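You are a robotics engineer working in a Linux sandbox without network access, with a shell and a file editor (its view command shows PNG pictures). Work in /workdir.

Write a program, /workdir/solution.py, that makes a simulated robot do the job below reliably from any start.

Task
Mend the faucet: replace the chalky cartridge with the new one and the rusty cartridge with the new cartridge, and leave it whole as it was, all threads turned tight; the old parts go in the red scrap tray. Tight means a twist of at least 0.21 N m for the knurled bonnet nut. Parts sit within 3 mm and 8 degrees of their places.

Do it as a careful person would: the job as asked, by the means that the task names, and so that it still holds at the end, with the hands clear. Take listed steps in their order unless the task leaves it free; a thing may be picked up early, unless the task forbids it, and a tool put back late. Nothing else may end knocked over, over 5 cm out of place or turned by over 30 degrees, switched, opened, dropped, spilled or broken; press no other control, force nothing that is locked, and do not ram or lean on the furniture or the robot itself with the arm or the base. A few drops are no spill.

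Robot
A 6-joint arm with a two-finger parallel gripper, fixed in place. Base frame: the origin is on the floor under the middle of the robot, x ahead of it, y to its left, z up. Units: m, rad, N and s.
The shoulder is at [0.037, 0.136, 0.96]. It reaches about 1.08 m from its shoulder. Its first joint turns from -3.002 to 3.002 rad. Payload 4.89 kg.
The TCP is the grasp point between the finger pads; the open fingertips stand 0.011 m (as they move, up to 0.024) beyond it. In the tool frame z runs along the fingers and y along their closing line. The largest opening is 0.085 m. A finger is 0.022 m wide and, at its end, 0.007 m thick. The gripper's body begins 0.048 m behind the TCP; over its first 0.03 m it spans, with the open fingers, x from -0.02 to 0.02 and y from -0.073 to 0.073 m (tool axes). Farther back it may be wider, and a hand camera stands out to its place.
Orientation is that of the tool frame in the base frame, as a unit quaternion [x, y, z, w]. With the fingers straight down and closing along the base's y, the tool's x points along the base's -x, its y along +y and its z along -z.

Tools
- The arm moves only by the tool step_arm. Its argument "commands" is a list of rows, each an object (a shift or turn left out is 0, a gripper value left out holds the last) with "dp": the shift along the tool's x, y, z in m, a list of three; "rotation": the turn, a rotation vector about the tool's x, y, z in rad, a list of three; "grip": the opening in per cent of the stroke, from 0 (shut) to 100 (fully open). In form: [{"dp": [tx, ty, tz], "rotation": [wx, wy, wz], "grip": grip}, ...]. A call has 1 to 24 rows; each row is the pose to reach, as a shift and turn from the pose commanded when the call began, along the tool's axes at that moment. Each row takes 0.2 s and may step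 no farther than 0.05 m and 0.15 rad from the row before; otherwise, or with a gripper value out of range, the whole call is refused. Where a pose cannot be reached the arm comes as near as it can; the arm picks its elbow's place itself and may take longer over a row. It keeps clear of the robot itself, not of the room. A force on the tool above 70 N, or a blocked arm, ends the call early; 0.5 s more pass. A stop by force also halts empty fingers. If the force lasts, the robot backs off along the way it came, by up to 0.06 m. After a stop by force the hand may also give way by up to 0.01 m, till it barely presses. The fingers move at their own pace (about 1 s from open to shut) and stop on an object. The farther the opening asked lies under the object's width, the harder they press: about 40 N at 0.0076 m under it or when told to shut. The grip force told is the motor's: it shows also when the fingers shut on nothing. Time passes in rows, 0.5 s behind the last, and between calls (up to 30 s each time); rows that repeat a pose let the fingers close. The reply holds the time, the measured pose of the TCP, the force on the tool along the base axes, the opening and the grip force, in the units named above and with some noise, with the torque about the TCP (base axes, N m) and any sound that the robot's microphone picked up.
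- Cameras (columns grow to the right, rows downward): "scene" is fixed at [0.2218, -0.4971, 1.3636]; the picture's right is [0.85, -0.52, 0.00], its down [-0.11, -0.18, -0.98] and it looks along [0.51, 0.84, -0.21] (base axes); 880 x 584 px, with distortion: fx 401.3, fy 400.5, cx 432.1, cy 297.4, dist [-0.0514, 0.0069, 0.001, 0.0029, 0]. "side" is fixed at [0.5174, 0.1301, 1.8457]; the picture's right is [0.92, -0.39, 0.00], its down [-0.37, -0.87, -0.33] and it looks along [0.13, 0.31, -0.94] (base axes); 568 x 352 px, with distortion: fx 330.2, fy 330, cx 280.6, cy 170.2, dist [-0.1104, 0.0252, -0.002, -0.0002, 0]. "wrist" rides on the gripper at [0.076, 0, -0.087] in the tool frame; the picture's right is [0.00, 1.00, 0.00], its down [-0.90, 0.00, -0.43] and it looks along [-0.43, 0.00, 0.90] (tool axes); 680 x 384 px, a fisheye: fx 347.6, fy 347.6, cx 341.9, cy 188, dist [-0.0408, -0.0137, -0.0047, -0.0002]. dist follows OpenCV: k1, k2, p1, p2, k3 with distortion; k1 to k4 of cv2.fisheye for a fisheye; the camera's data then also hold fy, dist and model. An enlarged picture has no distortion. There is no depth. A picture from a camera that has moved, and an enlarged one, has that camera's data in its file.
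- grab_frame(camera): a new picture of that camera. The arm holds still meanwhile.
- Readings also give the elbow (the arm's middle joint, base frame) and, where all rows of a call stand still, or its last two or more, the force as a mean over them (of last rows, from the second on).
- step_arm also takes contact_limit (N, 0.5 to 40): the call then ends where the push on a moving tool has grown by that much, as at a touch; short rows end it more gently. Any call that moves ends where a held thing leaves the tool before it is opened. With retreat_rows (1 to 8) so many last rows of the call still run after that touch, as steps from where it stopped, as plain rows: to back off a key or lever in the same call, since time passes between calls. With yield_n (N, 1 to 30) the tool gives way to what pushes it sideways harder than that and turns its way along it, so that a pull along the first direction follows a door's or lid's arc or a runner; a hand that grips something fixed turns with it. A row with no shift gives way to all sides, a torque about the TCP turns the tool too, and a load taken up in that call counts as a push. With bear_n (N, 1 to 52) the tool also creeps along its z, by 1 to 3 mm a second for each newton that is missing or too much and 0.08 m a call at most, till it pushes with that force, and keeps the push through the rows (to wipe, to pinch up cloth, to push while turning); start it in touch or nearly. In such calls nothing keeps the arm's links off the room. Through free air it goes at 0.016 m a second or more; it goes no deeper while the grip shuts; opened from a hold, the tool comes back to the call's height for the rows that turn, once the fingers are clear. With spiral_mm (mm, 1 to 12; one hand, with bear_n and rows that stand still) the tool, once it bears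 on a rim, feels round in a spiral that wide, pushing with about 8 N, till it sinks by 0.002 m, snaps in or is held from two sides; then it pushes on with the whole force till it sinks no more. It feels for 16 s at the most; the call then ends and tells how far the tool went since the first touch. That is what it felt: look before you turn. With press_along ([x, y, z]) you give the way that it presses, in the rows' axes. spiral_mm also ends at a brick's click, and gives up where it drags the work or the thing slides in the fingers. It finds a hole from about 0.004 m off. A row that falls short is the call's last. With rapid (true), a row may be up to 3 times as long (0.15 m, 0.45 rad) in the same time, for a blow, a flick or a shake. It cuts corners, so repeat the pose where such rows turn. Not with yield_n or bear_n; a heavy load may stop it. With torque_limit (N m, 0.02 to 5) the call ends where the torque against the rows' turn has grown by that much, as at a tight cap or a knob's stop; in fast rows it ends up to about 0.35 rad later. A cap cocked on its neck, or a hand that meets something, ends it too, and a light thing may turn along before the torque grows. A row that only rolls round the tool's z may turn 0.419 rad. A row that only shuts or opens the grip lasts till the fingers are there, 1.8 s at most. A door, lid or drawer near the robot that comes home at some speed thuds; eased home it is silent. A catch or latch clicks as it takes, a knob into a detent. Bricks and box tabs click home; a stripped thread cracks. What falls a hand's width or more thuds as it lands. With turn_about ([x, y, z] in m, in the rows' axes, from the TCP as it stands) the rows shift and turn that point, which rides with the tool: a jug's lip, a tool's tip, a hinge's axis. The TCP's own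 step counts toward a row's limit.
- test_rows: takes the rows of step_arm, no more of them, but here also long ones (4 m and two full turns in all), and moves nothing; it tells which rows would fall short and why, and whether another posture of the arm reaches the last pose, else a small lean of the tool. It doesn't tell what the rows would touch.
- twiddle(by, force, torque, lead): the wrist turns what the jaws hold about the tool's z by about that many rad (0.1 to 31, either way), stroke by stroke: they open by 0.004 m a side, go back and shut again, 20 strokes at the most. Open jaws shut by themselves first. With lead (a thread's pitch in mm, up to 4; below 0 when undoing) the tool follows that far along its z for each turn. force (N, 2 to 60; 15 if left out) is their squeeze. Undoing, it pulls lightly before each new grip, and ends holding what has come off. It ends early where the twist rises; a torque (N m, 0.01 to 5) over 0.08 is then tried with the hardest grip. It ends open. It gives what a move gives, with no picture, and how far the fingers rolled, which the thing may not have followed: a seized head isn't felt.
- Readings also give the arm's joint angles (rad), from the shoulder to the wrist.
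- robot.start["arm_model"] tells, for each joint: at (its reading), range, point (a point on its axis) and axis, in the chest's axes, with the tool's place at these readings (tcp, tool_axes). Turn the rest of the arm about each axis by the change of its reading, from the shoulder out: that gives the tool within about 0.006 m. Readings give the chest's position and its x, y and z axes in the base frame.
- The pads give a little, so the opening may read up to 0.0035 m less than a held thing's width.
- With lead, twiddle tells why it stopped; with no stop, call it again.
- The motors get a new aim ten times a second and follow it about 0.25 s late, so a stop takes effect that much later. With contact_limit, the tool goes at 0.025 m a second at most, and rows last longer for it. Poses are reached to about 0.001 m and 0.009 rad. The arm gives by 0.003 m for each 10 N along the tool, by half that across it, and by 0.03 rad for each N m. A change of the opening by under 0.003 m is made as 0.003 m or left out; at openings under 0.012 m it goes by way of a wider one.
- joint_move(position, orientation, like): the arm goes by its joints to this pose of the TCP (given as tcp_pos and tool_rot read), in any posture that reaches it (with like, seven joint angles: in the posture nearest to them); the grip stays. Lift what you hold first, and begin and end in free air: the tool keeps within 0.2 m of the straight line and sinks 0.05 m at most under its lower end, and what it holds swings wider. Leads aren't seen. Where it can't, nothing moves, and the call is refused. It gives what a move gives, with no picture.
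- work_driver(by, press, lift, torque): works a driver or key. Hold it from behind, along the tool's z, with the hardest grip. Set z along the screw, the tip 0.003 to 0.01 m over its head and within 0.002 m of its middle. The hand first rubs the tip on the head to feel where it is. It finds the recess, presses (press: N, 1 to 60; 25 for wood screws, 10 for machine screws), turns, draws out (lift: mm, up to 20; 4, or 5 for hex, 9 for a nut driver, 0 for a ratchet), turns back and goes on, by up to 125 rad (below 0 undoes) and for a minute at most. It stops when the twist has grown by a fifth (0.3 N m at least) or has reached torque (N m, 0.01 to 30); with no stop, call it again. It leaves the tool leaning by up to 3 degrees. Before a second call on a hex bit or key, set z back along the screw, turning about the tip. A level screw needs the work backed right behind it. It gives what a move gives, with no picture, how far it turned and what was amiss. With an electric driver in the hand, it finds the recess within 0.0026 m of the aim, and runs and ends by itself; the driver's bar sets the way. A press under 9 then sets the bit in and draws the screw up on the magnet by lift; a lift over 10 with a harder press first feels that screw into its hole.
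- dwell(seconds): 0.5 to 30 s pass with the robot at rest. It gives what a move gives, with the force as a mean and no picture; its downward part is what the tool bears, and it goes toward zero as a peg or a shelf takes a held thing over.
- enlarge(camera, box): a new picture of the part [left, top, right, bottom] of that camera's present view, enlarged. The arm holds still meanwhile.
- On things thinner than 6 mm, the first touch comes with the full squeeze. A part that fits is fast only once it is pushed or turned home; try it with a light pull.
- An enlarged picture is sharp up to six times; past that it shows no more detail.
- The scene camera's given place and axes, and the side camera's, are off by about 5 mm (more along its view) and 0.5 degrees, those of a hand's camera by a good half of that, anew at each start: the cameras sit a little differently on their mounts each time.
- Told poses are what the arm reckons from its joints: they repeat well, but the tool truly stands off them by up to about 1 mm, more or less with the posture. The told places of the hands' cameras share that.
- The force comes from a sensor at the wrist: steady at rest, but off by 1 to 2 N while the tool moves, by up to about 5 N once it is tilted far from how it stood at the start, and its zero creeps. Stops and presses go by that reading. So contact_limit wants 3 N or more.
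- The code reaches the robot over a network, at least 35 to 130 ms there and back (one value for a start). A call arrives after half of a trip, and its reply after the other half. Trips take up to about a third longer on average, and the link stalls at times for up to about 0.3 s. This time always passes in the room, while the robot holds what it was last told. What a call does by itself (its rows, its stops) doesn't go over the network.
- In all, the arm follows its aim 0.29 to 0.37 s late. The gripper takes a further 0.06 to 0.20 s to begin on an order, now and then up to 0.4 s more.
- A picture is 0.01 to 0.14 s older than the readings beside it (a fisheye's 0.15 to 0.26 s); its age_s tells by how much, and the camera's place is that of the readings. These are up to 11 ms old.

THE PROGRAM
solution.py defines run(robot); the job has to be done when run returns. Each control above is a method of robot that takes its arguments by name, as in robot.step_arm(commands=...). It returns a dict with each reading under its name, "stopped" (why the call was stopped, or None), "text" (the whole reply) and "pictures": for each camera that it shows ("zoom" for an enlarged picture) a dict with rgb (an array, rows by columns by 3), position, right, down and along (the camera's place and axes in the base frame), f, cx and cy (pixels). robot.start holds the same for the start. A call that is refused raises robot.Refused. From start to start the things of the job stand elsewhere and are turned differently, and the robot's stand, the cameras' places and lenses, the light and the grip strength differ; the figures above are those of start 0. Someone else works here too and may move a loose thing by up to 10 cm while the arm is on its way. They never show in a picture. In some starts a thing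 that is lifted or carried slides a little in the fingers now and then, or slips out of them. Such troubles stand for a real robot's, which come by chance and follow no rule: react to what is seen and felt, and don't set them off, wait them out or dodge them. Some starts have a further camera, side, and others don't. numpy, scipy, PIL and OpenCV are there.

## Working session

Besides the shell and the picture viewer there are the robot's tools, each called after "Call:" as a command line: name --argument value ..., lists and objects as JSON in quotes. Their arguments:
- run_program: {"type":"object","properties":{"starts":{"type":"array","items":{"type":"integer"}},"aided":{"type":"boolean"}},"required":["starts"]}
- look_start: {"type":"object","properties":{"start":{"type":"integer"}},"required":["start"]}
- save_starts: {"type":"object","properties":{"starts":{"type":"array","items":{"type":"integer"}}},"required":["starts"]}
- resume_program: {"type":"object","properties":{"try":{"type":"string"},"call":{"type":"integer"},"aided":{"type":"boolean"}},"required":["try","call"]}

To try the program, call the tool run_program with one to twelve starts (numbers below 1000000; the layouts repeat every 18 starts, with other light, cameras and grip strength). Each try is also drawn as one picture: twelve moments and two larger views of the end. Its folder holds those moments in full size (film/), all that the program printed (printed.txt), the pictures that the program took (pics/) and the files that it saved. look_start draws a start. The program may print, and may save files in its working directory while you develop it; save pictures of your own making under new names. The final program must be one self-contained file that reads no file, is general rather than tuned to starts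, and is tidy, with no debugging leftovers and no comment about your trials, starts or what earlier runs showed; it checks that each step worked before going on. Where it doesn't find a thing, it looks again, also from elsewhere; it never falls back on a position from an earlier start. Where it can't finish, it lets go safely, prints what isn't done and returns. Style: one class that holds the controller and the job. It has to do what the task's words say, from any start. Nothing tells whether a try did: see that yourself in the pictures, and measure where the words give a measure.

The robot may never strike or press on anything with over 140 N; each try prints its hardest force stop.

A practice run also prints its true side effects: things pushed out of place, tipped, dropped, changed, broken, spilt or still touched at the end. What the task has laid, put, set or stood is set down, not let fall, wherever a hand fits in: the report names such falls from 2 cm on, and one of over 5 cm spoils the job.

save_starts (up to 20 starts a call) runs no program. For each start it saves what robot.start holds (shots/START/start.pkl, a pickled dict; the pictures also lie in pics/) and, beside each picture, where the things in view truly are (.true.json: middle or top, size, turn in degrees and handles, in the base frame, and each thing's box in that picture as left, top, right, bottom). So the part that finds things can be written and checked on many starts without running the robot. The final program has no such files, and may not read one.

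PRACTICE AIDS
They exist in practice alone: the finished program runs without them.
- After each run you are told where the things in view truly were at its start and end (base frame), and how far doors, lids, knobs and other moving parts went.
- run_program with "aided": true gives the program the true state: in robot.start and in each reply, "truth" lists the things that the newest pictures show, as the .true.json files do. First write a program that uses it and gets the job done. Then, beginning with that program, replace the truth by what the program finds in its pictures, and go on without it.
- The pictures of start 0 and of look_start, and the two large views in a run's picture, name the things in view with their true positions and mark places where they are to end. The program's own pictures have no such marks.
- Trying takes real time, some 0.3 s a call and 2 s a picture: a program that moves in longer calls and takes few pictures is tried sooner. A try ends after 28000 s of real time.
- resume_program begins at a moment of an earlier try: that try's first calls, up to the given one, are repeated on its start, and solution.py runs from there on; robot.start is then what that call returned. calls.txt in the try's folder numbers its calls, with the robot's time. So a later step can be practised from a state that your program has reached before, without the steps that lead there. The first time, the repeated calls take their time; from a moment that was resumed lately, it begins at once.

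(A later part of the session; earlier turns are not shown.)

```bash
cd /workdir/dev; cat mk.sh; cat tail.py; cat lim.py; ls
```

```text
#!/bin/bash
# mk.sh [extra.py ...] : builds the instrumented solution; mk.sh clean : the final one
cd /workdir
if [ "$1" = clean ]; then cp dev/main.py solution.py; else cat dev/main.py dev/tail.py "$@" > solution.py; fi
python3 -m py_compile solution.py && rm -rf __pycache__


# ===== development instrumentation =====
import pickle as _pk, functools as _ft, time as _tm
np.set_printoptions(precision=4, suppress=True, linewidth=220)
class _Proxy:
    def __init__(s, robot, out):
        s._r = robot; s.start = robot.start; s.Refused = robot.Refused; s.log = []; s.out = out; s.n = 0; s.t = 0; s.truth = {}; s.seen = {}; s.tcp = np.zeros(3); s.limit = globals().get('LIMIT', 10**9)
    def __getattr__(s, name):
        f = getattr(s._r, name)
        def call(**kw):
            s.n += 1
            if s.n > s.limit: raise KeyboardInterrupt
            try: o = f(**kw)
            except s.Refused as e:
                s.log.append((name, kw, str(e))); s.out(f'  [{s.n}] REFUSED {e}'); raise
            r = dict(o)
            if r.get('pictures'): r['pictures'] = {k: {a: b for a, b in v.items() if a != 'rgb'} for k, v in r['pictures'].items()}
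            s.log.append((name, kw, r)); s.t = o.get('time_s', s.t)
            if 'truth' in o:
                new = {}
                for x in o['truth']:
                    if 'centre' in x and 'tilt' in x and 'ball' not in x['name'] and any(k in x['name'] for k in ('cartridge', 'handle', 'bonnet', 'demonstration', 'tray')): new.setdefault(x['name'], []).append(x)
                for nm, xs in new.items():
                    for x in xs:
                        old = s.seen.setdefault(nm, []); c = np.array(x['centre'])
                        near = [k for k in old if np.linalg.norm(np.array(k['centre']) - c) < 0.0025 and abs(k['tilt'] - x['tilt']) < 4]
                        if not near:
                            far = np.linalg.norm(c - s.tcp) > 0.075
                            if old and far: s.out(f"TRUTH {nm} {x['centre']} yaw {x['yaw']} tilt {x['tilt']}")
                            old.append(x); del old[:-(2 if nm in ('new cartridge', 'knurled bonnet nut') else 1) * (1 if far else 50)]
                s.truth = o['truth']
            s.tcp = np.array(o.get('tcp_pos', s.tcp))
            if name == 'step_arm':
                opt = {k: v for k, v in kw.items() if k != 'commands'}; c = kw['commands']
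                s.out(f"  [{s.n}] t{s.t:.0f} {len(c)}r {'g%.0f' % c[0]['grip'] if 'grip' in c[0] else ''}{opt or ''} p{o['tcp_pos']} q6 {o['joint angles'][-1]} F{o['wrist_force']} Tz{o['torque'][2]} w{o['gripper_width']} {(o['stopped'] or '')[:110]} {o.get('heard') or ''}")
            else: s.out(f"  [{s.n}] {name} {kw.get('box', '')}")
            return o
        return call
def _instrument(job, px, out):
    def terr(part, foot=None, axis=None):
        foot = part.foot if foot is None else foot; axis = part.axis if axis is None else axis
        m = foot + axis * part.height / 2; key = part.name.split()[-1]
        c = [np.array(t['centre']) - m for t in px.truth if key in t['name'] and 'centre' in t and 'union' not in t['name'] and 'holder' not in t['name']]
        return f'err{(-min(c, key=np.linalg.norm) * 1e3).round(1)}' if c else ''
    def wrap(name, after=None, before=None):
        f = getattr(job, name)
        @_ft.wraps(f)
        def g(*a, **k):
            if before: out(f'{name} {before(*a, **k)}')
            r = f(*a, **k)
            if after: out(f'{name}: {after(r, *a, **k)}')
            return r
        setattr(job, name, g)
    for n in ('take_off_handle', 'take_off_nut', 'scrap_cartridge', 'fit_cartridge', 'fit_nut', 'fit_handle', 'tighten', 'unscrew', 'press_home'):
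        wrap(n, before=lambda v: f'== {v.name} call {px.n}')
    for n in ('search', 'fetch', 'pick', 'locate'): wrap(n, before=lambda p, *a, **k: f'{p.name} {p.foot} {p.axis}')
    wrap('fit', after=lambda r, p, v, *a, **k: f'[{px.n}] {p.name} q{r.quality:.2f} m{r.merit:.0f} {r.foot} {r.axis} {terr(p, r.foot, r.axis)}')
    wrap('calibrate', after=lambda r, h, c: f'mount {job.mount * 1e3} cast {job.cast}')
    wrap('measure_hold', after=lambda r: f'{job.held.name} hold {job.held.hold[0] * 1e3} {job.held.hold[1]}')
    wrap('plan_placing', after=lambda r, *a, **k: f'{r[0]} {r[1]} z{r[2][:, 2]} x{r[2][:, 0]}')
    wrap('plan_grasp', after=lambda r, p, *a, **k: f'{p.name} {r.place} z{r.tool[:, 2]} y{r.tool[:, 1]} w{r.width} useful {r.useful} cost {r.cost:.2f}')
    wrap('cap_turn', after=lambda r, *a: f'{np.degrees(r)}')
    wrap('centre', before=lambda v, r: f'{v.name} moves {(r.foot - v.foot)[:2] * 1e3}')
def run(robot):
    lines = []; px = _Proxy(robot, lines.append); job = FaucetJob(px); _instrument(job, px, lines.append)
    import builtins
    last = []
    def say(*a):
        if last[-1:] != [a] and 'slipped out' not in str(a[0]) or 'slipped out' in str(a[0]) and not (last and 'INJECTED' in str(last[-1][0])): builtins.print(f'[{px.n}]', *[str(x).replace('Trouble while trying to ', '') for x in a])
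        last.append(a); lines.append('PRINT ' + ' '.join(map(str, a)))
    globals()['print'] = say
    try:
        if 'scenario' in globals(): scenario(job, px)
        else: job.run()
    except KeyboardInterrupt: say('call limit')
    except Exception:
        import traceback; say(traceback.format_exc()[-900:])
    finally:
        open('log.txt', 'w').write('\n'.join(lines))
        st = dict(robot.start); st['pictures'] = {'wrist': st['pictures']['wrist']}
        _pk.dump((st, px.log), open('replies.pkl', 'wb'))
LIMIT=1100
base.py
collect.py
core.py
d2.py
dims.py
drop.py
e10.py
e11.py
e12.py
e4.py
e5.py
e6.py
e7.py
e8.py
e9.py
ed.py
inj.py
lim.py
look.py
lv.py
main.py
main_v1.py
main_v2.py
main_v3.py
main_v4.py
main_v5.py
main_v6.py
main_v7.py
mc.py
mk.sh
mont.py
mounts.pkl
mv.py
off.py
p.py
pv.py
replay.py
t1.py
t2.py
t3.py
t4.py
t5.py
t6.py
tail.py
tv.sh
vis.py
```

```bash
cd /workdir/dev && sed -n 420,850p main.py
```

```text
        stopped = stopped or self.push(start + rise * UP, tool, step=0.003, contact_limit=limit)
        self.check_held()
        if stopped:
            self.push(np.append(self.aim[0][:2], place[2]), tool, step=0.003, contact_limit=6)
            self.held = None
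            raise RuntimeError(f"the {part.name} is stuck")

    def release(self, rise=0.045):
        """Open the fingers and draw them up from what they have put down, or else back the way they came."""
        held, self.held = self.held, None
        if held or self.squeezing:
            self.grip(self.width + (PLAY if held else LEAST_PLAY))
        place, tool = self.aim
        if place[2] < self.lens.tcp[2]:
            self.move(self.within_reach(place + rise * (UP if held else -tool[:, 2]), tool[:, 2]), tool)

    def check_held(self):
        """Keep the held part's place up to date, and notice when it has left the fingers."""
        part = self.held
        if part is None:
            return
        part.foot, part.axis = self.tcp + self.tool @ part.hold[0], self.tool @ part.hold[1]
        if self.width > 0.005:
            return
        self.held = None
        part.lost = self.span(part.foot - part.valve.foot) > 0.09
        if part.lost:
            self.lay(part, self.middle(part), self.resting_axis(part, part.axis), TABLE)
        else:
            self.lay(part, part.valve.foot, UP, NUT_LOOSE if part is part.valve.nut else 0.0)
        raise RuntimeError(f"the {part.name} slipped out")

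    def measure_hold(self):
        """See how the part lies in the fingers now: it may have slid down, and also have tipped."""
        part = self.held
        view = self.shoot(self.middle(part), 0.6 * part.height + 0.015)
        closing = self.tool[:, 1]
        pivot = self.tcp + 0.015 * self.tool[:, 2]
        slid = [self.fit(part, [view], part.foot - slide * UP, part.axis, shift=np.array([UP, closing]))
                for slide in (0.0, 0.005, 0.01, 0.016)]
        tipped = [self.fit(part, [view], pivot + turn @ (part.foot - pivot) - slide * UP, turn @ part.axis,
                           tilt=closing[None])
                  for turn in self.spin(np.outer([0.0, -0.25, 0.25], closing)) for slide in (0.0, 0.006)]
        for fit in tipped:
            fit.quality -= 0.1
        best = max(slid + tipped, key=lambda fit: fit.quality)
        if best.quality > 0.35:
            part.hold = (best.foot - self.tcp) @ self.tool * [1, 0, 1], best.axis @ self.tool
            self.check_held()

    def align(self, foot, axis, tool):
        """The hand's pose, nearest to this tool, that gives the held part this foot and axis."""
        hold_foot, hold_axis = self.held.hold
        tool = self.swing(tool @ hold_axis, axis) @ tool
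        return foot - tool @ hold_foot, tool

    def set_on(self, valve, height, entry, force, tool=None):
        """Put the held part on the valve, which its foot first meets at entry; try twice, as it may slide."""
        part = self.held
        foot, above = valve.foot + height * UP, valve.foot + (entry + 0.015) * UP
        if tool is None:
            tool = self.plan_placing(foot[None], UP, wary=False)[2]
        self.travel(*self.align(above, UP, tool))
        for _ in range(2):
            self.measure_hold()
            self.move(*self.align(above, UP, tool))
            place, tool = self.align(foot, UP, tool)
            self.settle(place + (entry - height + 0.004) * UP, tool)
            if self.feel_home(place, tool, force):
                part.foot, part.axis = foot, UP
                return self.release()
            self.push(np.append(place[:2], self.tcp[2] + entry - height + 0.01), tool, step=0.003)
            self.check_held()
        raise RuntimeError(f"the {part.name} does not go on")

    def feel_home(self, place, tool, force):
        """Lower the hand to a place, feeling round if its load catches on a rim; tell whether it got there."""
        free = self.force[2]
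        self.push(place - 0.003 * UP, tool, step=0.0015, contact_limit=4)
        self.check_held()
        if self.tcp[2] > place[2] + 0.009:
            self.send([self.aim] * 3, bear_n=10, spiral_mm=4, press_along=(-UP @ self.aim[1]).tolist())
            self.aim, self.rests = (self.tcp, self.tool), 0
        self.press(free, force)
        self.press(free, 1.0)
        self.check_held()
        return self.tcp[2] < place[2] + 0.007

    def park(self, axis=None, levels=(TABLE, DECK)):
        """Set the held part down on a free spot, by default as it lay; what could roll is kept off the deck."""
        part = self.held
        if axis is None:
            axis = self.resting_axis(part, part.axis)
        feet = self.free_spots(part, axis, levels if abs(axis[2]) > 0.7 else [TABLE])
        foot, axis, tool = self.plan_placing(feet, axis, handy=True)
        self.travel(*self.align(foot + 0.04 * UP, axis, tool))
        self.set_down(foot, axis, tool)

    def set_down(self, foot, axis, tool):
        """Lower the held part till it stands; it touches early if it has slid in the fingers."""
        part = self.held
        place, tool = self.align(foot, axis, tool)
        free = self.force[2]
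        touched = self.push(place + 0.004 * UP, tool, step=0.002, contact_limit=4)
        touched = touched or self.push(place - 0.012 * UP, tool, step=0.0007, contact_limit=3.5)
        self.check_held()
        if not touched or self.tcp[2] > place[2] + 0.02:
            raise RuntimeError(f"no ground under the {part.name} where it was expected")
        self.press(free, 1.0)
        part.foot, part.axis = np.append(part.foot[:2], foot[2]), axis
        self.release()

    def put_in_tray(self):
        part = self.held
        axis = self.resting_axis(part, part.axis)
        for _ in range(3):
            foot, end_axis, tool = self.plan_placing(self.tray_spots(part, axis), axis, wary=False)
            self.travel(*self.align(foot + 0.04 * UP, end_axis, tool))
            if self.red_share(self.shoot(), foot + end_axis * part.height / 2, 0.015, 0.028) > 0.6:
                return self.set_down(foot, end_axis, tool)
            self.find_tray()
        raise RuntimeError("the scrap tray is not where it was seen")

    def find_tray(self):
        """Map how much free red floor there is round each cell."""
        middle, along, back = self.frame()
        for right, behind in ((0.2, -0.03), (0.3, -0.1), (0.25, 0.15), (0.5, -0.05), (-0.15, 0.0), (0.0, 0.25)):
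            view = self.overview(middle + right * along + behind * back)
            red = self.to_grid(view, self.tone(view, "red") > TRAY_RED, self.seat + TRAY_FLOOR)
            self.tray = CELL * ndimage.distance_transform_edt(ndimage.binary_closing(red, iterations=2))
            if self.tray.max() > 0.03:
                return
        raise RuntimeError("no scrap tray in view")

    def in_tray(self, part):
        """Whether something is at a part's place, with the tray's red all round it."""
        view = self.overview(self.middle(part))
        point = self.middle(part)
        return self.red_share(view, point, 0.0, 0.035) > 0.35 and self.red_share(view, point, 0.0, 0.012) < 0.8

    def red_share(self, view, point, inner, outer):
        """How much of a ring round a point, at the level of the tray's floor, is red where it is seen."""
        level = self.seat + TRAY_FLOOR
        distance = self.span(self.grid - point)
        ring = (distance >= inner) & (distance < outer) & self.to_grid(view, np.ones(view.rgb.shape[:2]), level)
        return (ring & self.to_grid(view, self.tone(view, "red") > TRAY_RED, level)).sum() / max(ring.sum(), 1)

    def drop_off(self):
        """Park a part that is still in the hand."""
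        self.check_held()
        if self.held is not None:
            self.lift()
            self.map_table()
            self.park()

    def make_room(self):
        """Move away a loose handle or nut that lies close to another loose part."""
        loose = [part for part in self.parts if not any(self.rides(part, valve) for valve in self.valves)]
        for part in loose:
            near = [other for other in loose if self.span(self.middle(other) - self.middle(part)) < 0.06]
            if len(near) > 1 and part.radius > NEW_CARTRIDGE["radius"] and not part.lost:
                self.pick(part, self.locate(part))
                self.lift()
                self.park()

    def let_go(self, rise=0.05):
        """Open the hand and draw it up; what it still holds is first lowered till it touches."""
        if self.held is not None:
            self.push(self.aim[0] - 0.3 * UP, self.aim[1], step=0.003, contact_limit=4)
            self.held.lost = True
        self.release(rise)

    # ------------------------------------------------------------------ planning

    def plan_grasp(self, part, fitting=False):
        """The best clear grasp; for fitting, if there is one, a useful one: to fit the part or turn it up."""
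        ground = part.foot[2] + self.lowest(part, part.axis) - 0.001
        relief = np.maximum(self.relief(part), ground * (self.span(self.grid - self.middle(part)) < 0.05))
        zones, clutter = self.zones(relief), self.relief(part, wary=True)
        best = Record(cost=np.inf)
        options = [(price + extra, places, tools, width, width + play)
                   for price, places, tools, width in self.grasp_options(part)
                   for extra, play in ((0.0, PLAY), (0.45, LEAST_PLAY))]
        for price, places, tools, width, opening in sorted(options, key=lambda option: option[0]):
            if price > best.cost:
                break
            y, z = tools[..., 1], tools[..., 2]
            leans = np.arccos(np.minimum(-z[:, 2], 1))
            useful = leans < part.lean if self.upright(part) else self.turns_with(part, places, tools)
            rolls = self.roll(places, tools), self.roll(places, self.spin(-part.twist * UP) @ tools)
            costs = price + 0.5 * np.abs(y[:, 2]) + 0.015 * (rolls[0] ** 2 + rolls[1] ** 2)
            if fitting and not self.upright(part):
                costs += np.where(useful, 0.5 * np.abs(0.75 - leans), 1.5 + leans)
            else:
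                costs += leans + 1.0 * (fitting & ~useful)
            for tried in part.tried:
                alike = (np.abs(y @ tried.tool[:, 1]) > 0.9) & (z @ tried.tool[:, 2] > 0.95)
                costs += (0.4 + 0.4 * alike + 0.4 * (opening >= tried.opening)) * (abs(tried.width - width) < 0.002)
            costs += 0.3 * (self.gap(self.hand_points(places, tools, opening), clutter) < 0)
            costs[~(self.reaches(places - HOVER * z, tools) & self.reaches(places + 0.015 * UP, tools))] = np.inf
            for back in (0.0, 0.03, HOVER):
                costs += self.crowding(places - back * z, tools, opening, zones, feeling=not back)
            k = costs.argmin()
            if costs[k] < best.cost:
                best = Record(place=places[k], tool=tools[k], width=width, opening=opening,
                              useful=useful[k], cost=costs[k])
        if best.cost == np.inf:
            raise RuntimeError(f"no way to grasp the {part.name}")
        return best

    def grasp_options(self, part):
        """Families of grasps, each with a price, places, tools and the width.

        They go across a part or, if it lies, also from end to end: straight, or a long one along the deck's walls.
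        """
        lying = abs(part.axis[2]) < 0.7
        along = np.arctan2(*self.frame()[1][1::-1])
        first = np.arctan2(*part.axis[1::-1]) if lying else along
        leans, headings = np.meshgrid(LEANS, np.arange(24) * np.pi / 12)
        ways = np.sin(leans.reshape(-1, 1)) * self.flat(first + headings.ravel()) - np.cos(leans.reshape(-1, 1)) * UP
        tools = self.both_ways(np.cross(ways, part.axis), ways)
        for rank, (tips, width) in enumerate(part.grips if lying else part.grips[:1]):
            for offset in (0.0,) if lying else (0.0, 0.007, -0.007):
                places = self.grasp_place(part, tools, tips, width) + offset * tools[..., 0]
                yield 0.2 * rank + 170 * abs(offset), places, tools, width
        if not lying:
            return
        to_walls = np.clip((along - first + np.pi / 4) % (np.pi / 2) - np.pi / 4, -0.48, 0.48)
        for skew in (0.0, to_walls) if part.height > 2 * part.radius else (0.0,):
            y = self.unit(self.flat(first + skew) + (part.axis[2] - part.lying) * UP)
            tools = self.both_ways(y + 0 * ways, self.square(ways, y))
            low, high = (sign * self.lowest(part, sign * np.array([np.sin(skew), 0, np.cos(skew)])) for sign in (1, -1))
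            centre = self.middle(part) + (low + high - part.height * np.cos(skew)) / 2 * y
            places = centre + (part.bite - 0.003 - self.tip_reach(high - low)) * tools[..., 2]
            slack = min(0.006, 0.008 + part.radius - 0.034 * abs(skew))
            for offset in (0.0, slack, -slack):
                yield 0.4 + abs(skew) + 50 * abs(offset), places + offset * tools[..., 0], tools, high - low

    def both_ways(self, closing, z):
        """The tools with these closing lines and these z, either way round."""
        y, z = self.unit(np.vstack([closing, -closing])), np.vstack([z, z])
        return np.stack([np.cross(y, z), y, z], -1)

    def plain_grasp(self, part):
        """The grasp from straight above, for a part on a valve."""
        tool = self.facing(self.bearing(part.foot))
        tips, width = part.grips[0]
        return Record(place=self.grasp_place(part, tool, tips, width), tool=tool, width=width, opening=width + PLAY)

    def grasp_place(self, part, tool, tips, width):
        """Where the TCP is for a grip across a part."""
        z = tool[..., 2]
        along = np.abs(z @ part.axis)[..., None]
        height = tips + part.bite * along + 0.011 * np.sqrt(np.maximum(1 - along ** 2, 0))
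        if part.axis[2] < -0.7:
            height = part.height - height
        return part.foot + height * part.axis + (part.bite - self.tip_reach(width)) * z

    def next_axis(self, part, tool):
        """The axis of a part a quarter turn nearer to upright, when it is turned about the closing line."""
        if part.axis[2] > -0.7:
            return UP + 0 * tool[..., 2]
        return self.unit(tool[..., 2] * [-1, -1, 0])

    def turns_with(self, part, places, tools):
        """Whether the hand stays clear of level ground when it has given a part that quarter turn."""
        axes = self.next_axis(part, tools)
        turns = self.swing(part.axis, axes)
        places = (turns @ (places - part.foot)[..., None])[..., 0] + part.foot * [1, 1, 0]
        tools = turns @ tools
        lowest = self.hand_points(places, tools, 2 * part.radius + PLAY)[..., 2].min(1)
        return (lowest > self.lowest(part, axes[0]) + 0.0015) & (tools[:, 2, 2] < -0.45)

    def handy_at(self, part, foot, axis):
        """Whether a part put there could be taken up usefully again."""
        try:
            return self.plan_grasp(Record(**{**vars(part), "foot": foot, "axis": axis}), fitting=True).useful
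        except RuntimeError:
            return False

    def plan_placing(self, feet, axis, wary=True, handy=False):
        """The earliest of these feet, with a heading, at which the hand is clear: foot, axis and tool."""
        part = self.held
        tool = self.align(np.zeros(3), axis, self.aim[1])[1]
        tool = self.swing(self.square(tool[:, 2], axis), self.square(-UP, axis)) @ tool
        zones = self.zones(self.relief(part, wary))
        choices = []
        for turn in self.spin(np.arange(-12, 12)[:, None] * np.pi / 12 * UP) if len(feet) else ():
            turned_feet = feet + (axis - turn @ axis) * part.height / 2
            places, tools = turned_feet - turn @ tool @ part.hold[0], np.tile(turn @ tool, (len(feet), 1, 1))
            costs = 0.1 * np.abs(self.roll(places, tools) - self.roll(*self.aim)) + 0.004 * np.arange(len(feet))
            costs[~self.reaches(places + 0.04 * UP, tools)] = np.inf
            costs += self.crowding(places, tools, self.width + PLAY, zones)
            if costs.min() < np.inf:
                choices.append((costs.min(), (turned_feet[costs.argmin()], turn @ axis, tools[0])))
        choices = [choice for _, choice in sorted(choices, key=lambda entry: entry[0])]
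        if not choices:
            raise RuntimeError(f"no room to put the {part.name}")
        return next((choice for choice in choices if handy and self.handy_at(part, *choice[:2])), choices[0])

    def crowding(self, places, tools, width, zones, feeling=True):
        """The price of each pose, which grows as the hand nears things; it comes very near only feeling its way."""
        points = self.undercut(self.hand_points(places, tools, width))
        prices = 0.3, 0.5 if feeling else np.inf, 0.5, np.inf
        return sum(np.where(self.gap(points, zone) < 0.001, price, 0.0) for zone, price in zip(zones, prices))

    def undercut(self, points):
        """The deck overhangs its base, so low points at its rim count as lying that much farther out."""
        middle, *axes = self.frame()
        local = (points - middle) @ np.transpose(axes)
        beyond = np.abs(local) - DECK_HALF_SIZE
        low = (points[..., 2] < self.seat + UNDERSIDE - 0.005) & (beyond.max(-1) < 0.015)
        return points + OVERHANG * low[..., None] * (beyond > -0.015) * np.sign(local) @ axes

    @staticmethod
    def zones(relief):
        """The relief with ever less room round its things."""
        return ndimage.maximum_filter(relief, 11), relief, *(ndimage.minimum_filter(relief, size) for size in (3, 5))

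    def free_spots(self, part, axis, levels):
        """Feet for a part on bare ground at these levels; near, roomy and far from the front edge come first."""
        middle, _, back = self.frame()
        relief = self.relief(part, wary=True)
        grounds = (np.abs(relief - self.seat - level) < 0.001 for level in levels)
        room = CELL * sum(map(ndimage.distance_transform_edt, grounds))
        need = part.radius + 0.004 if abs(axis[2]) > 0.7 else part.height / 2 + 0.012
        costs = (self.span(self.grid - part.foot) - 2.0 * np.minimum(room, need + 0.03)
                 - np.minimum((self.grid - middle) @ back, 0.12) - 3.0 * (relief - self.seat))
        return self.rank_spots(part, axis, relief, np.where(room >= need, costs, np.inf))

    def tray_spots(self, part, axis):
        """Feet for a part on the floor of the tray, the roomiest first."""
        costs = 0.3 * self.span(self.grid - self.shoulder) - np.minimum(self.tray, 0.046)
        ground = np.full(costs.shape, self.seat + TRAY_FLOOR)
        return self.rank_spots(part, axis, ground, np.where(self.tray > 0.75 * self.tray.max(), costs, np.inf))

    def rank_spots(self, part, axis, ground, costs):
        """Some hundred feet for a part on this ground, the cheapest first."""
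        costs = np.where(self.span(self.grid - self.shoulder) < 0.92, costs, np.inf)
        stride = 4 if np.isfinite(costs).sum() > 2400 else 2
        points, costs = np.dstack([self.grid[..., :2], ground])[::stride, ::stride], costs[::stride, ::stride]
        points = points[costs < np.inf][np.argsort(costs[costs < np.inf])][:900:3]
        return points - axis * [1, 1, 0] * part.height / 2 - self.lowest(part, axis) * UP

    def relief(self, without=None, wary=False):
        """The height of everything known over the grid, a little widened; when wary, all but bare table is clutter."""
        middle, along, back = self.frame()
        heights = np.where(~self.bare() if wary else False, TABLE + CLUTTER_HEIGHT - 0.002, TABLE)
        heights = np.where(self.over_deck(self.grid), DECK, heights)
        spout = middle + SPOUT_SETBACK * back
        for rose in [spout] + [valve.foot for valve in self.valves]:
            heights[self.span(self.grid - rose) < ROSE_RADIUS] = 0.002
        heights[self.under(spout, -SPOUT_LENGTH * back, SPOUT_RADIUS)] = SPOUT
        heights += self.seat
        for part in self.parts:
            if not (part.lost or part is without or part is self.held):
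                under = self.under(part.foot, part.height * part.axis, part.radius)
                heights[under] = np.maximum(heights[under], self.top(part))
        return ndimage.maximum_filter(heights, 5)

    def under(self, start, line, radius):
        """The cells that lie under a rod."""
        offsets = self.grid[..., :2] - start[:2]
        share = np.clip(offsets @ line[:2] / (line[:2] @ line[:2] + 1e-9), 0, 1)
        return self.span(offsets - share[..., None] * line[:2]) < radius

    def gap(self, points, relief):
        """How far the lowest of each set of points stands over the relief."""
        return (points[..., 2] - relief[self.cells(points)]).min(-1)

    def cells(self, points):
        indices = np.rint((points - self.grid[0, 0]) / CELL).astype(int).clip(0, len(self.grid) - 1)
        return indices[..., 0], indices[..., 1]

    def hand_points(self, places, tools, width):
        """Points that outline the fingers, the gripper, the camera, the wrist and the forearm at each pose."""
        inner, tip = min(width, WIDE) / 2, self.tip_reach(width - PLAY)
        boxes = [(-0.011, 0.011, inner, inner + 0.008, -0.01, tip),
                 (-0.008, 0.008, inner, inner + 0.014, -0.02, tip - 0.008),
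                 (-0.02, 0.02, inner, inner + 0.031, -0.05, -0.02),
                 (-0.02, 0.02, 0.0, 0.07, -0.1, -0.05),
                 (-0.038, 0.038, 0.0, 0.038, -0.2, -0.1),
                 (-0.055, -0.03, 0.0, 0.02, -0.12, -0.082),
                 (0.062, 0.098, 0.0, 0.016, -0.116, -0.082)]
        hull = []
        for box in boxes:
            ticks = [np.linspace(low, high, int((high - low) / 0.02) + 2) for low, high in zip(box[::2], box[1::2])]
            points = np.stack(np.meshgrid(*ticks), -1).reshape(-1, 3)
            hull += [points, points * [1, -1, 1]]
        hand = places[:, None] + np.vstack(hull) @ np.swapaxes(tools, 1, 2)
        joints = np.stack(self.posture(places, tools[..., 2]).joints, 1)
        chain = np.hstack([joints, (joints[:, 1:] + joints[:, :-1]) / 2])
        radii = 0.058 * np.sqrt(np.linspace(0, 1, 24))[:, None]
        bowl = radii * self.flat(2.4 * np.arange(24)) - np.sqrt(0.06 ** 2 - radii ** 2) * UP
        return np.hstack([hand, (chain[:, :, None] + bowl).reshape(len(places), -1, 3)])

    def load(self):
        """Points that outline the held part, in the tool's axes."""
        part = self.held
        foot, axis = part.hold
        ring = self.spin(np.outer(np.arange(8) * np.pi / 4, axis)) @ self.square(np.ones(3), axis) * part.radius
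        return np.vstack([foot + height * axis + share * ring
                          for height in np.linspace(0, part.height, 4) for share in (0.3, 1.0)])

    # ------------------------------------------------------------------ the arm

    def read(self, reply):
        self.tcp = np.array(reply["tcp_pos"])
        self.tool = Rotation.from_quat(reply["tool_rot"]).as_matrix()
        self.force, self.torque = np.array(reply["wrist_force"]), np.array(reply["torque"])
        self.width, self.squeezing = reply["gripper_width"], reply["grasp_force"] > 1.0

    def send(self, poses, **options):
        """Run the poses as rows; tell why the arm stopped early, if it did."""
        for first in range(0, len(poses), 24):
            start, axes = self.aim
            batch = poses[first:first + 24]
            rows = [{"dp": ((place - start) @ axes).tolist(),
                     "rotation": Rotation.from_matrix(axes.T @ tool).as_rotvec().tolist()} for place, tool in batch]
            reply = self.robot.step_arm(commands=rows, **options)
            self.read(reply)
            self.aim = batch[-1]
            if reply["stopped"] or "out of reach" in reply["text"]:
                self.aim, self.rests = (self.tcp, self.tool), 0
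                if not reply["stopped"]:
                    raise RuntimeError("a pose is out of reach")
                return reply["stopped"]
        return None

    def push(self, place, tool, step=0.02, turn=0.135, **options):
        """A straight move that may meet something; tell why it stopped early, if it did."""
```

```bash
cd /workdir/dev && sed -n 850,1240p main.py
```

```text
        """A straight move that may meet something; tell why it stopped early, if it did."""
        return self.send(self.glide(self.aim, (place, tool), step, turn), **options)

    def move(self, place, tool, turn=0.135, shift=True):
        self.follow(self.glide(self.aim, (place, tool), 0.035, turn), shift)

    def follow(self, poses, shift=True):
        """Run poses through free air, and learn from the end where the arm is really aimed."""
        stopped = self.send(poses + poses[-1:] * 2)
        self.check_held()
        if stopped:
            raise RuntimeError(f"the arm was stopped ({stopped})")
        if shift:
            self.rests += 1
            share = 1 / min(self.rests, 4)
            place, tool = self.aim
            error = Rotation.from_matrix(self.tool @ tool.T).as_rotvec()
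            self.aim = place + share * (self.tcp - place), self.spin(share * error) @ tool

    def settle(self, place, tool):
        for _ in range(3):
            if np.linalg.norm(self.tcp - place) < 0.0006:
                return
            self.move(place, tool)

    def travel(self, place, tool):
        """Go over everything in the way. A load stays low, and goes round the back of the spout."""
        middle, along, back = self.frame()
        stops = [self.aim, (place, tool)]
        if self.held is not None and (self.aim[0] - middle) @ along * ((place - middle) @ along) < -0.004:
            halfway, leaning = (poses[25] for poses in self.arc(*stops))
            behind = np.append((middle + 0.12 * back)[:2], halfway[2])
            stops.insert(1, (self.within_reach(behind, leaning[:, 2]), leaning))
        places, tools = map(np.vstack, zip(*map(self.arc, stops, stops[1:])))
        points = self.hand_points(places, tools, self.width)
        if self.held is None:
            floor = np.full(len(places), places[:, 2].max())
        else:
            floor = places[:, 2]
            points = np.hstack([points, places[:, None] + self.load() @ np.swapaxes(tools, 1, 2)])
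        needed = places[:, 2] - self.gap(points, self.relief(wary=self.span(place - self.aim[0]) > 0.03)) + 0.014
        distances = self.span(places[:, None] - places)
        heights = np.maximum(floor, (needed - np.maximum(distances - 0.02, 0)).max(1))
        if self.held is None:
            heights[:] = heights.max()
        path = self.within_reach(np.column_stack([places[:, :2], heights]), tools[..., 2], 0.003)
        step = 0.035 if self.held is None else 0.02
        self.follow(self.glide(self.aim, (path[0], tools[0]), step, 0.135) + self.pace(path, tools, step, 0.135)
                    + self.glide((path[-1], tools[-1]), (place, tool), step, 0.135))

    def press(self, free, force, tolerance=1.0):
        """Creep up or down until the hand pushes down with this force; free is the reading in the air."""
        for _ in range(6):
            missing = force - (self.force[2] - free)
            if abs(missing) < tolerance:
                return
            self.push(self.aim[0] - np.clip(missing / STIFFNESS, -0.004, 0.002) * UP, self.aim[1], step=0.001)

    def grip(self, width):
        width = min(width, WIDE)
        for _ in range(3):
            self.read(self.robot.step_arm(commands=[{"grip": 100 * width / WIDE}] * 2))
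            if self.width > width - 0.004:
                return
        raise RuntimeError("the fingers do not open")

    def glide(self, start, end, step, turn):
        return self.pace(*self.arc(start, end), step, turn)

    def arc(self, start, end):
        """Fifty poses from start to end, curving round the robot and rolling the way that the wrist can."""
        shares = np.linspace(0, 1, 50)
        sweep = self.bearing(end[0]) - self.bearing(start[0])
        ends = np.array([[start[0] - self.shoulder, start[1][:, 2]], [end[0] - self.shoulder, end[1][:, 2]]])
        ends[1] = ends[1] @ self.spin(sweep * UP)
        unswept = ends[0] + shares[:, None, None] * (ends[1] - ends[0])
        offsets, z = np.moveaxis(unswept @ self.spin(-sweep * shares[:, None] * UP), 1, 0)
        places, z = self.shoulder + offsets, self.unit(z)
        places[:-1] = self.within_reach(places, z, 0.003)[:-1]
        zero = self.posture(places, z).zero
        roll = np.interp(shares, (0, 1), (self.roll(*start), self.roll(*end)))[:, None]
        x = zero * np.cos(roll) + np.cross(z, zero) * np.sin(roll)
        return places, np.stack([x, np.cross(z, x), z], -1)

    @staticmethod
    def pace(places, tools, step, turn):
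        """Rows along a path, none of which shifts or turns by more than given."""
        turns = Rotation.from_matrix(tools)
        rows = np.maximum(np.linalg.norm(np.diff(places, axis=0), axis=1) / step,
                          (turns[:-1].inv() * turns[1:]).magnitude() / turn)
        rows = np.append(0, np.cumsum(rows + 1e-6))
        marks = np.linspace(0, rows[-1], int(rows[-1]) + 2)[1:]
        return list(zip(interp1d(rows, places, axis=0)(marks), Slerp(rows, turns)(marks).as_matrix()))

    def posture(self, place, z):
        """The arm from the wrist to the middle of the forearm, its stretch, and the tool's x at zero roll."""
        wrist = place - 0.242 * z
        across = self.flat(self.bearing(wrist) + np.arccos(0.134 / np.maximum(self.span(wrist - self.shoulder), 0.14)))
        zero = self.unit(np.cross(across, z))
        bend = wrist + 0.1 * zero
        forearm = bend - 0.134 * across
        stretch = np.linalg.norm(forearm - self.shoulder, axis=-1)
        elbow = (self.shoulder + forearm + np.sqrt(np.maximum(REACH ** 2 - stretch ** 2, 0))[..., None] * UP) / 2
        return Record(zero=zero, joints=(wrist, bend, forearm - 0.015 * across, (forearm + elbow) / 2),
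                      skew=np.abs((across * z).sum(-1)), stretch=stretch)

    def roll(self, place, tool):
        zero, x = self.posture(place, tool[..., 2]).zero, tool[..., 0]
        return np.arctan2((np.cross(zero, x) * tool[..., 2]).sum(-1), (zero * x).sum(-1))

    def reaches(self, place, tool):
        posture = self.posture(place, tool[..., 2])
        return (posture.stretch < REACH) & (posture.skew < 0.88) & (np.abs(self.roll(place, tool)) < STROKE)

    def within_reach(self, place, z, allowance=0.0):
        for _ in range(4):
            excess = np.maximum(self.posture(place, z).stretch - REACH - allowance, 0)
            place = place - excess[..., None] * self.flat(self.bearing(place))
        return place

    @staticmethod
    def tip_reach(width):
        return 0.024 - 0.013 * (max(width, 0.0) / WIDE) ** 2.7

    # ------------------------------------------------------------------ finding things

    def find_handles(self):
        """Look round from on high for either of the faucet's handles, then for the other, and measure them."""
        hot = self.make_part(HANDLE, "hot handle", "red", 0.12)
        cold = self.make_part(HANDLE, "cold handle", "blue", 0.12)
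        start, self.mount = self.lens.tcp, np.zeros(6)
        self.move(self.within_reach(np.append(self.aim[0][:2], start[2]), self.aim[1][:, 2]), self.aim[1])
        for swing, lean in LOOKOUTS:
            heading = np.clip(self.bearing(start) + swing, -1.9, 1.9)
            for handle, fellow in ((hot, cold), (cold, hot)):
                self.move(0.65 * self.flat(heading) + (start[2] + 0.08) * UP, self.facing(heading, lean))
                if self.spot_handle(handle) and self.spot_fellow(handle, fellow):
                    self.calibrate(hot, cold)
                    return hot, cold
        raise RuntimeError("no faucet in view")

    def spot_handle(self, handle):
        """Look for a handle with its coloured cap, at any height, from where the hand is."""
        view = self.shoot()
        self.balance(view.rgb.reshape(-1, 3))
        eye = self.camera(view)[0]
        levels = eye[2] - 0.3 * 1.12 ** np.arange(7)
        spots = [self.meet(eye, ray, eye[2] - 0.4) for ray in self.blobs(handle, view) if ray[2] < -0.65]
        return any(self.adopt(handle, self.recognise(handle, spot, levels, [UP])) for spot in spots[:5])

    def spot_fellow(self, handle, fellow):
        """Make sure of a handle from above, and look for its fellow, which a finger may hide."""
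        for turn in (0.0, -0.7, 0.7):
            tool = self.facing(self.bearing(handle.foot) + turn, -0.25)
            self.move(self.within_reach(np.append(handle.foot[:2], self.top(handle) + 0.2), tool[:, 2]), tool)
            view = self.shoot()
            levels = handle.foot[2] + np.array([-0.05, 0, 0.05])
            if not self.adopt(handle, self.recognise(handle, self.middle(handle), levels, [UP])):
                return False
            spots = [self.meet(self.camera(view)[0], ray, self.top(handle)) for ray in self.blobs(fellow, view)]
            if any(self.adopt(fellow, self.recognise(fellow, spot, [handle.foot[2]], [UP]))
                   for spot in spots if abs(self.span(spot - handle.foot) - VALVE_SPACING) < 0.03):
                return True
        return False

    def calibrate(self, hot, cold):
        """Measure the handles from all round, and with that how the camera sits on the hand."""
        self.grip(WIDE)
        cold_views = self.circle(cold, [(0.0, 0.0, 0.11), (-2.2, 0.0, 0.08)])
        hot_views = self.circle(hot, [(-2.3, 0.0, 0.08), (-0.8, 0.0, 0.17), (0.8, 0.0, 0.08), (2.3, 0.0, 0.08),
                                      (0.0, -0.4, 0.1), (0.0, 0.4, 0.1)])
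        for handle, views in ((hot, hot_views), (cold, cold_views)):
            foot = np.append(handle.foot[:2], hot.foot[2])
            if not self.adopt(handle, [self.fit(handle, views, foot, UP, reach=0.012, calibrate=handle is hot)]):
                raise RuntimeError(f"the views of the {handle.name} do not agree")
        if abs(self.span(hot.foot - cold.foot) - VALVE_SPACING) > 0.003:
            raise RuntimeError("the handles do not belong together")

    def circle(self, handle, poses):
        """Views of a handle at these turns, leans and distances; it is given the mean of the places that they show."""
        views, feet = [], []
        for turn, lean, distance in poses:
            tool = self.facing(self.bearing(handle.foot) + turn, lean)
            self.move(self.within_reach(handle.foot + handle.height * UP - distance * tool[:, 2], tool[:, 2]), tool)
            if self.adopt(handle, self.recognise(handle, self.middle(handle), [handle.foot[2]], [UP])):
                views.append(handle.view)
                feet.append(handle.foot)
        if len(views) < 0.6 * len(poses):
            raise RuntimeError(f"the {handle.name} is not where it was seen")
        handle.foot = np.mean(feet, axis=0)
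        return views

    def locate(self, part, fitting=False):
        """Find a part, last from just before its grasp unless it is hidden from there, and tell that grasp."""
        sightings, hidden = 0, False
        for attempt in range(6):
            if part.lost:
                expected = self.middle(part)
                self.search(part)
                hidden = attempt > 0 and np.linalg.norm(self.middle(part) - expected) < 0.004
            part.lost = True
            grasp = self.plan_grasp(part, fitting)
            part.lost = False
            there = np.linalg.norm(grasp.place - HOVER * grasp.tool[:, 2] - self.tcp) < 0.012
            if hidden or sightings > 1 or sightings and there and np.trace(grasp.tool.T @ self.tool) > 2.9:
                return grasp
            self.hover(part, grasp)
            part.lost = not self.track(part)
            sightings = 0 if part.lost else sightings + 1
        raise RuntimeError(f"cannot make out the {part.name}")

    def hover(self, part, grasp):
        """Go to just before a grasp, with the fingers out of the camera's way if there is room."""
        place = grasp.place - HOVER * grasp.tool[:, 2]
        roomy = self.crowding(place[None], grasp.tool[None], WIDE, self.zones(self.relief(part)))[0] == 0
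        self.grip(WIDE if roomy else grasp.opening)
        self.travel(place, grasp.tool)

    def track(self, part):
        """Correct a part's pose from a near view, if it can on the same ground; tell whether it is there."""
        views = [self.shoot(self.middle(part), 0.5 * part.height + 0.02)]
        tilt = FIXED if abs(part.axis[2]) > 0.999 else SPACE
        doubts = [(part.foot, part.axis, tilt, 0.2), (part.foot + 0.01 * UP, part.axis, SPACE, 0.25)]
        if not any(self.rides(part, valve) for valve in self.valves):
            doubts.append((part.foot + 2 * part.waist * part.axis, -part.axis, tilt, 0.2))
        fits = [self.fit(part, views, part.foot, part.axis, PLANE, UP[None], reach=0.006)]
        for foot, axis, tilt, doubt in doubts:
            fits.append(self.fit(part, views, foot, axis, tilt=tilt, reach=0.006))
            fits[-1].merit *= 1 - doubt
        return self.adopt(part, fits)

    def adopt(self, part, fits):
        """Give a part the pose of the best of these fits, if that is good enough and possible."""
        fits = [fit for fit in fits if fit.quality > GOOD_FIT and self.possible(part, fit, 0.01)]
        if not fits:
            return False
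        best = max(fits, key=lambda fit: fit.merit)
        part.axis = np.sign(best.axis[2]) * UP if abs(best.axis[2]) > 0.998 else best.axis
        part.foot, part.view, part.lost = best.middle - part.axis * part.height / 2, best.views[0], False
        return True

    def possible(self, part, fit, doubt):
        """Whether a pose is neither under the ground, nor in the air, nor that of the part's twin."""
        if not self.valves:
            return True
        twins = [other for other in self.parts if other.shape is part.shape and not (other is part or other.lost)]
        ground = self.seat + (DECK if self.over_deck(fit.middle) else TABLE)
        on_valve = any(self.span(fit.middle - valve.foot) < 0.03 for valve in self.valves)
        return (-doubt < fit.foot[2] + self.lowest(part, fit.axis) - ground < doubt + (0.07 if on_valve else 0.025)
                and all(self.span(fit.middle - self.middle(twin)) > 0.016 for twin in twins))

    def sight(self, point, radius, turns=(-1.1, 1.1)):
        """Near views of a point, from these sides."""
        views = []
        relief = self.relief(wary=True)
        for turn in turns:
            tool = self.facing(self.bearing(point) + turn, 0.15)
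            places = self.within_reach(point - np.arange(0.09, 0.3, 0.02)[:, None] * tool[:, 2], tool[:, 2])
            tools = self.swing(tool[:, 2], self.unit(self.unit(point - places) + tool[:, 2])) @ tool
            clear = self.gap(self.hand_points(places, tools, WIDE), relief) > 0.015
            near = np.argmax(clear & self.reaches(places, tools))
            self.grip(WIDE)
            self.travel(places[near], tools[near])
            views.append(self.shoot(point, radius))
        return views

    def sight_valve(self, valve, part):
        """Centre a valve on itself or on a part on it; tell whether that was seen, and at its right height."""
        foot = valve.foot + (NUT_TIGHT if part is valve.nut else 0.0) * UP
        views = self.sight(foot + 0.7 * part.height * UP, 0.022 + max(part.radius, 0.013))
        fits = [self.fit(part, views, foot, UP, PLANE if part is valve else SPACE, reach=reach)
                for reach in (0.005, 0.015)]
        fit = max(fits, key=lambda fit: fit.merit)
        if fit.quality < 0.4 or abs(fit.foot[2] - foot[2]) > 0.004:
            return False
        self.centre(valve, fit)
        valve.sighted = True
        return True

    def survey(self):
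        """Measure both valves anew by the outermost part on each, in case the faucet has been pushed."""
        for valve in self.valves:
            parts = [part for part in (valve.handle, valve.nut, valve.new, valve) if part and not part.lost]
            self.sight_valve(valve, next(part for part in parts if self.rides(part, valve)))

    def centre(self, valve, reference):
        """Put a valve, with all that is on it, on the axis of something just measured."""
        for part in [part for part in self.parts if self.rides(part, valve)]:
            part.foot = np.append(reference.foot[:2], part.foot[2])

    def search(self, part):
        """Look for a part from above, first where it was last, then all over the work place."""
        middle, along, back = self.frame()
        places = [middle + right * along + behind * back
                  for behind in (-0.08, 0.15, -0.25) for right in (-0.25, 0.05, 0.35)]
        places.sort(key=lambda place: self.span(place - self.middle(part)))
        for place in [self.middle(part) - 0.05 * back] + places:
            sightings = [[fit for fit in self.recognise(part, spot, [level], self.resting_axes(part), SPACE)
                          if self.possible(part, fit, 0.03)]
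                         for spot, level in self.spots(part, self.overview(place))[:7]]
            for fits in sorted(filter(None, sightings), key=lambda fits: -fits[0].quality):
                if self.confirm(part, fits):
                    return
        raise RuntimeError(f"cannot find the {part.name}")

    def spots(self, part, view):
        """Places of a part's colour, each with the level of the ground there, the nearest to the part first."""
        eye = self.camera(view)[0]
        spots = []
        for ray in self.blobs(part, view):
            level = self.seat + (DECK if self.over_deck(self.meet(eye, ray, self.seat + 0.01)) else TABLE)
            spot = self.meet(eye, ray, level + 0.02)
            if ray[2] < -0.5 and self.span(spot - self.shoulder) < 1.1:
                spots.append((spot, level))
        return sorted(spots, key=lambda entry: self.span(entry[0] - self.middle(part)))

    def confirm(self, part, finds):
        """Look at a find from near, if it lies then from both ends, and weigh all poses that look like it."""
        best = finds[0]
        across = (np.arctan2(best.axis[1], best.axis[0]) - self.bearing(best.middle)) % np.pi
        turns = np.clip([across - np.pi, across], -2.3, 2.3) if abs(best.axis[2]) < 0.7 else (-1.3, 1.3)
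        views = self.sight(best.middle, 0.5 * part.height + 0.025, turns) + best.views
        sight = self.unit(best.middle - self.camera(best.views[0])[0])
        mirrored = best.axis - 2 * (best.axis @ sight) * sight
        poses = [(find.foot, find.axis) for find in finds] + [
            (best.foot + part.waist * (best.axis - axis), axis) for axis in (-best.axis, mirrored, -mirrored)]
        fits = [self.fit(part, views, foot, axis, tilt=SPACE, reach=0.012) for foot, axis in poses]
        for fit in fits:
            singles = [self.fit(part, [view], fit.foot, fit.axis, reach=0.0012) for view in views]
            fit.quality = np.median([single.quality for single in singles])
            fit.merit = sum(single.merit for single in singles)
        return self.adopt(part, fits)

    def recognise(self, part, spot, levels, axes, tilt=FIXED):
        """Try these resting poses on an enlarged view of a spot; tell the likely fits, the best first."""
        view = self.shoot(spot, 0.06)
        eye = self.camera(view)[0]
        shrink = 5
        mask = np.clip(self.tone(view, part.colour)[::shrink, ::shrink] / part.strength - 0.5, 0, 1)
        rays = self.rays(view, shrink * np.dstack(np.indices(mask.shape)[::-1]).astype(float))
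        sight = self.unit(spot - eye)
        off_sight = np.linalg.norm(self.unit(rays) - sight, axis=-1) * np.linalg.norm(spot - eye)
        guesses = []
        for level in levels:
            for axis in axes:
                height = level - self.lowest(part, axis) + axis[2] * part.height / 2
                anchor = self.meet(eye, rays[len(mask) // 2, mask.shape[1] // 2], height) - axis * part.height / 2
                body = self.trace(part, anchor, axis, eye, rays.reshape(-1, 3))[0].reshape(mask.shape) == PAINT
                rim = ndimage.binary_dilation(body, iterations=4) & ~body
                kernel = body / max(body.sum(), 1) - rim / max(rim.sum(), 1)
                scores = np.where(off_sight < 0.04, cv2.filter2D(mask.astype(float), -1, kernel), -1)
                best = np.unravel_index(scores.argmax(), scores.shape)
                guesses.append((scores[best], self.meet(eye, rays[best], height) - axis * part.height / 2, axis))
        guesses.sort(key=lambda guess: -guess[0])
        guesses = [guess for rank, guess in enumerate(guesses) if rank < 6 or abs(guess[2][2]) == 1]
        fits = [self.fit(part, [view], foot, axis, tilt=tilt, reach=0.008)
                for score, foot, axis in guesses if score > 0.2]
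        return sorted([fit for fit in fits if fit.quality > 0.8 * GOOD_FIT], key=lambda fit: -fit.merit)

    def blobs(self, part, view):
        """Rays to the small patches of a part's colour, the most distinct first."""
        mask = (self.tone(view, part.colour) > part.strength).astype(np.float32)
        scores = cv2.GaussianBlur(mask, (0, 0), 5) - 1.5 * cv2.GaussianBlur(mask, (0, 0), 22)
        rows, columns = np.nonzero((scores == ndimage.maximum_filter(scores, 25)) & (scores > 0.22))
        order = np.argsort(-scores[rows, columns])
        return self.unit(self.rays(view, np.column_stack([columns, rows])[order].astype(float)))

    def overview(self, place):
        """A wide view from high over a place; it also adds to the map of the bare table."""
        tool = self.facing(self.bearing(place), -0.2)
        self.travel(self.within_reach(np.append(place[:2], self.seat + 0.25), tool[:, 2]), tool)
        if self.held is None:
            self.grip(WIDE)
        view = self.shoot()
        light = np.log(cv2.GaussianBlur(view.rgb.astype(np.float32), (0, 0), 1.5) + 25)
        slope = np.hypot(*np.gradient(light, axis=(0, 1))).max(-1)
        plain = (slope < 0.012) & (np.ptp(light - np.log(self.cast), axis=-1) < 0.15)
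        self.smooth |= self.to_grid(view, ndimage.binary_erosion(plain, iterations=2), self.seat + TABLE)
        return view

    def map_table(self, valve=None):
        """Map the bare table anew round a valve, or round the whole faucet."""
        middle, along, back = self.frame()
        self.smooth[:] = False
        for right in (-0.2, 0.1):
            view = self.overview(middle + right * along)
        pixels = np.rint(self.project(view, self.grid[self.bare()] + TABLE * UP)).astype(int)
        pixels = pixels[((pixels >= 0) & (pixels < view.rgb.shape[1::-1])).all(1)]
        self.balance(view.rgb[pixels[:, 1], pixels[:, 0]])
        if valve is not None:
            valve.mapped = True
```

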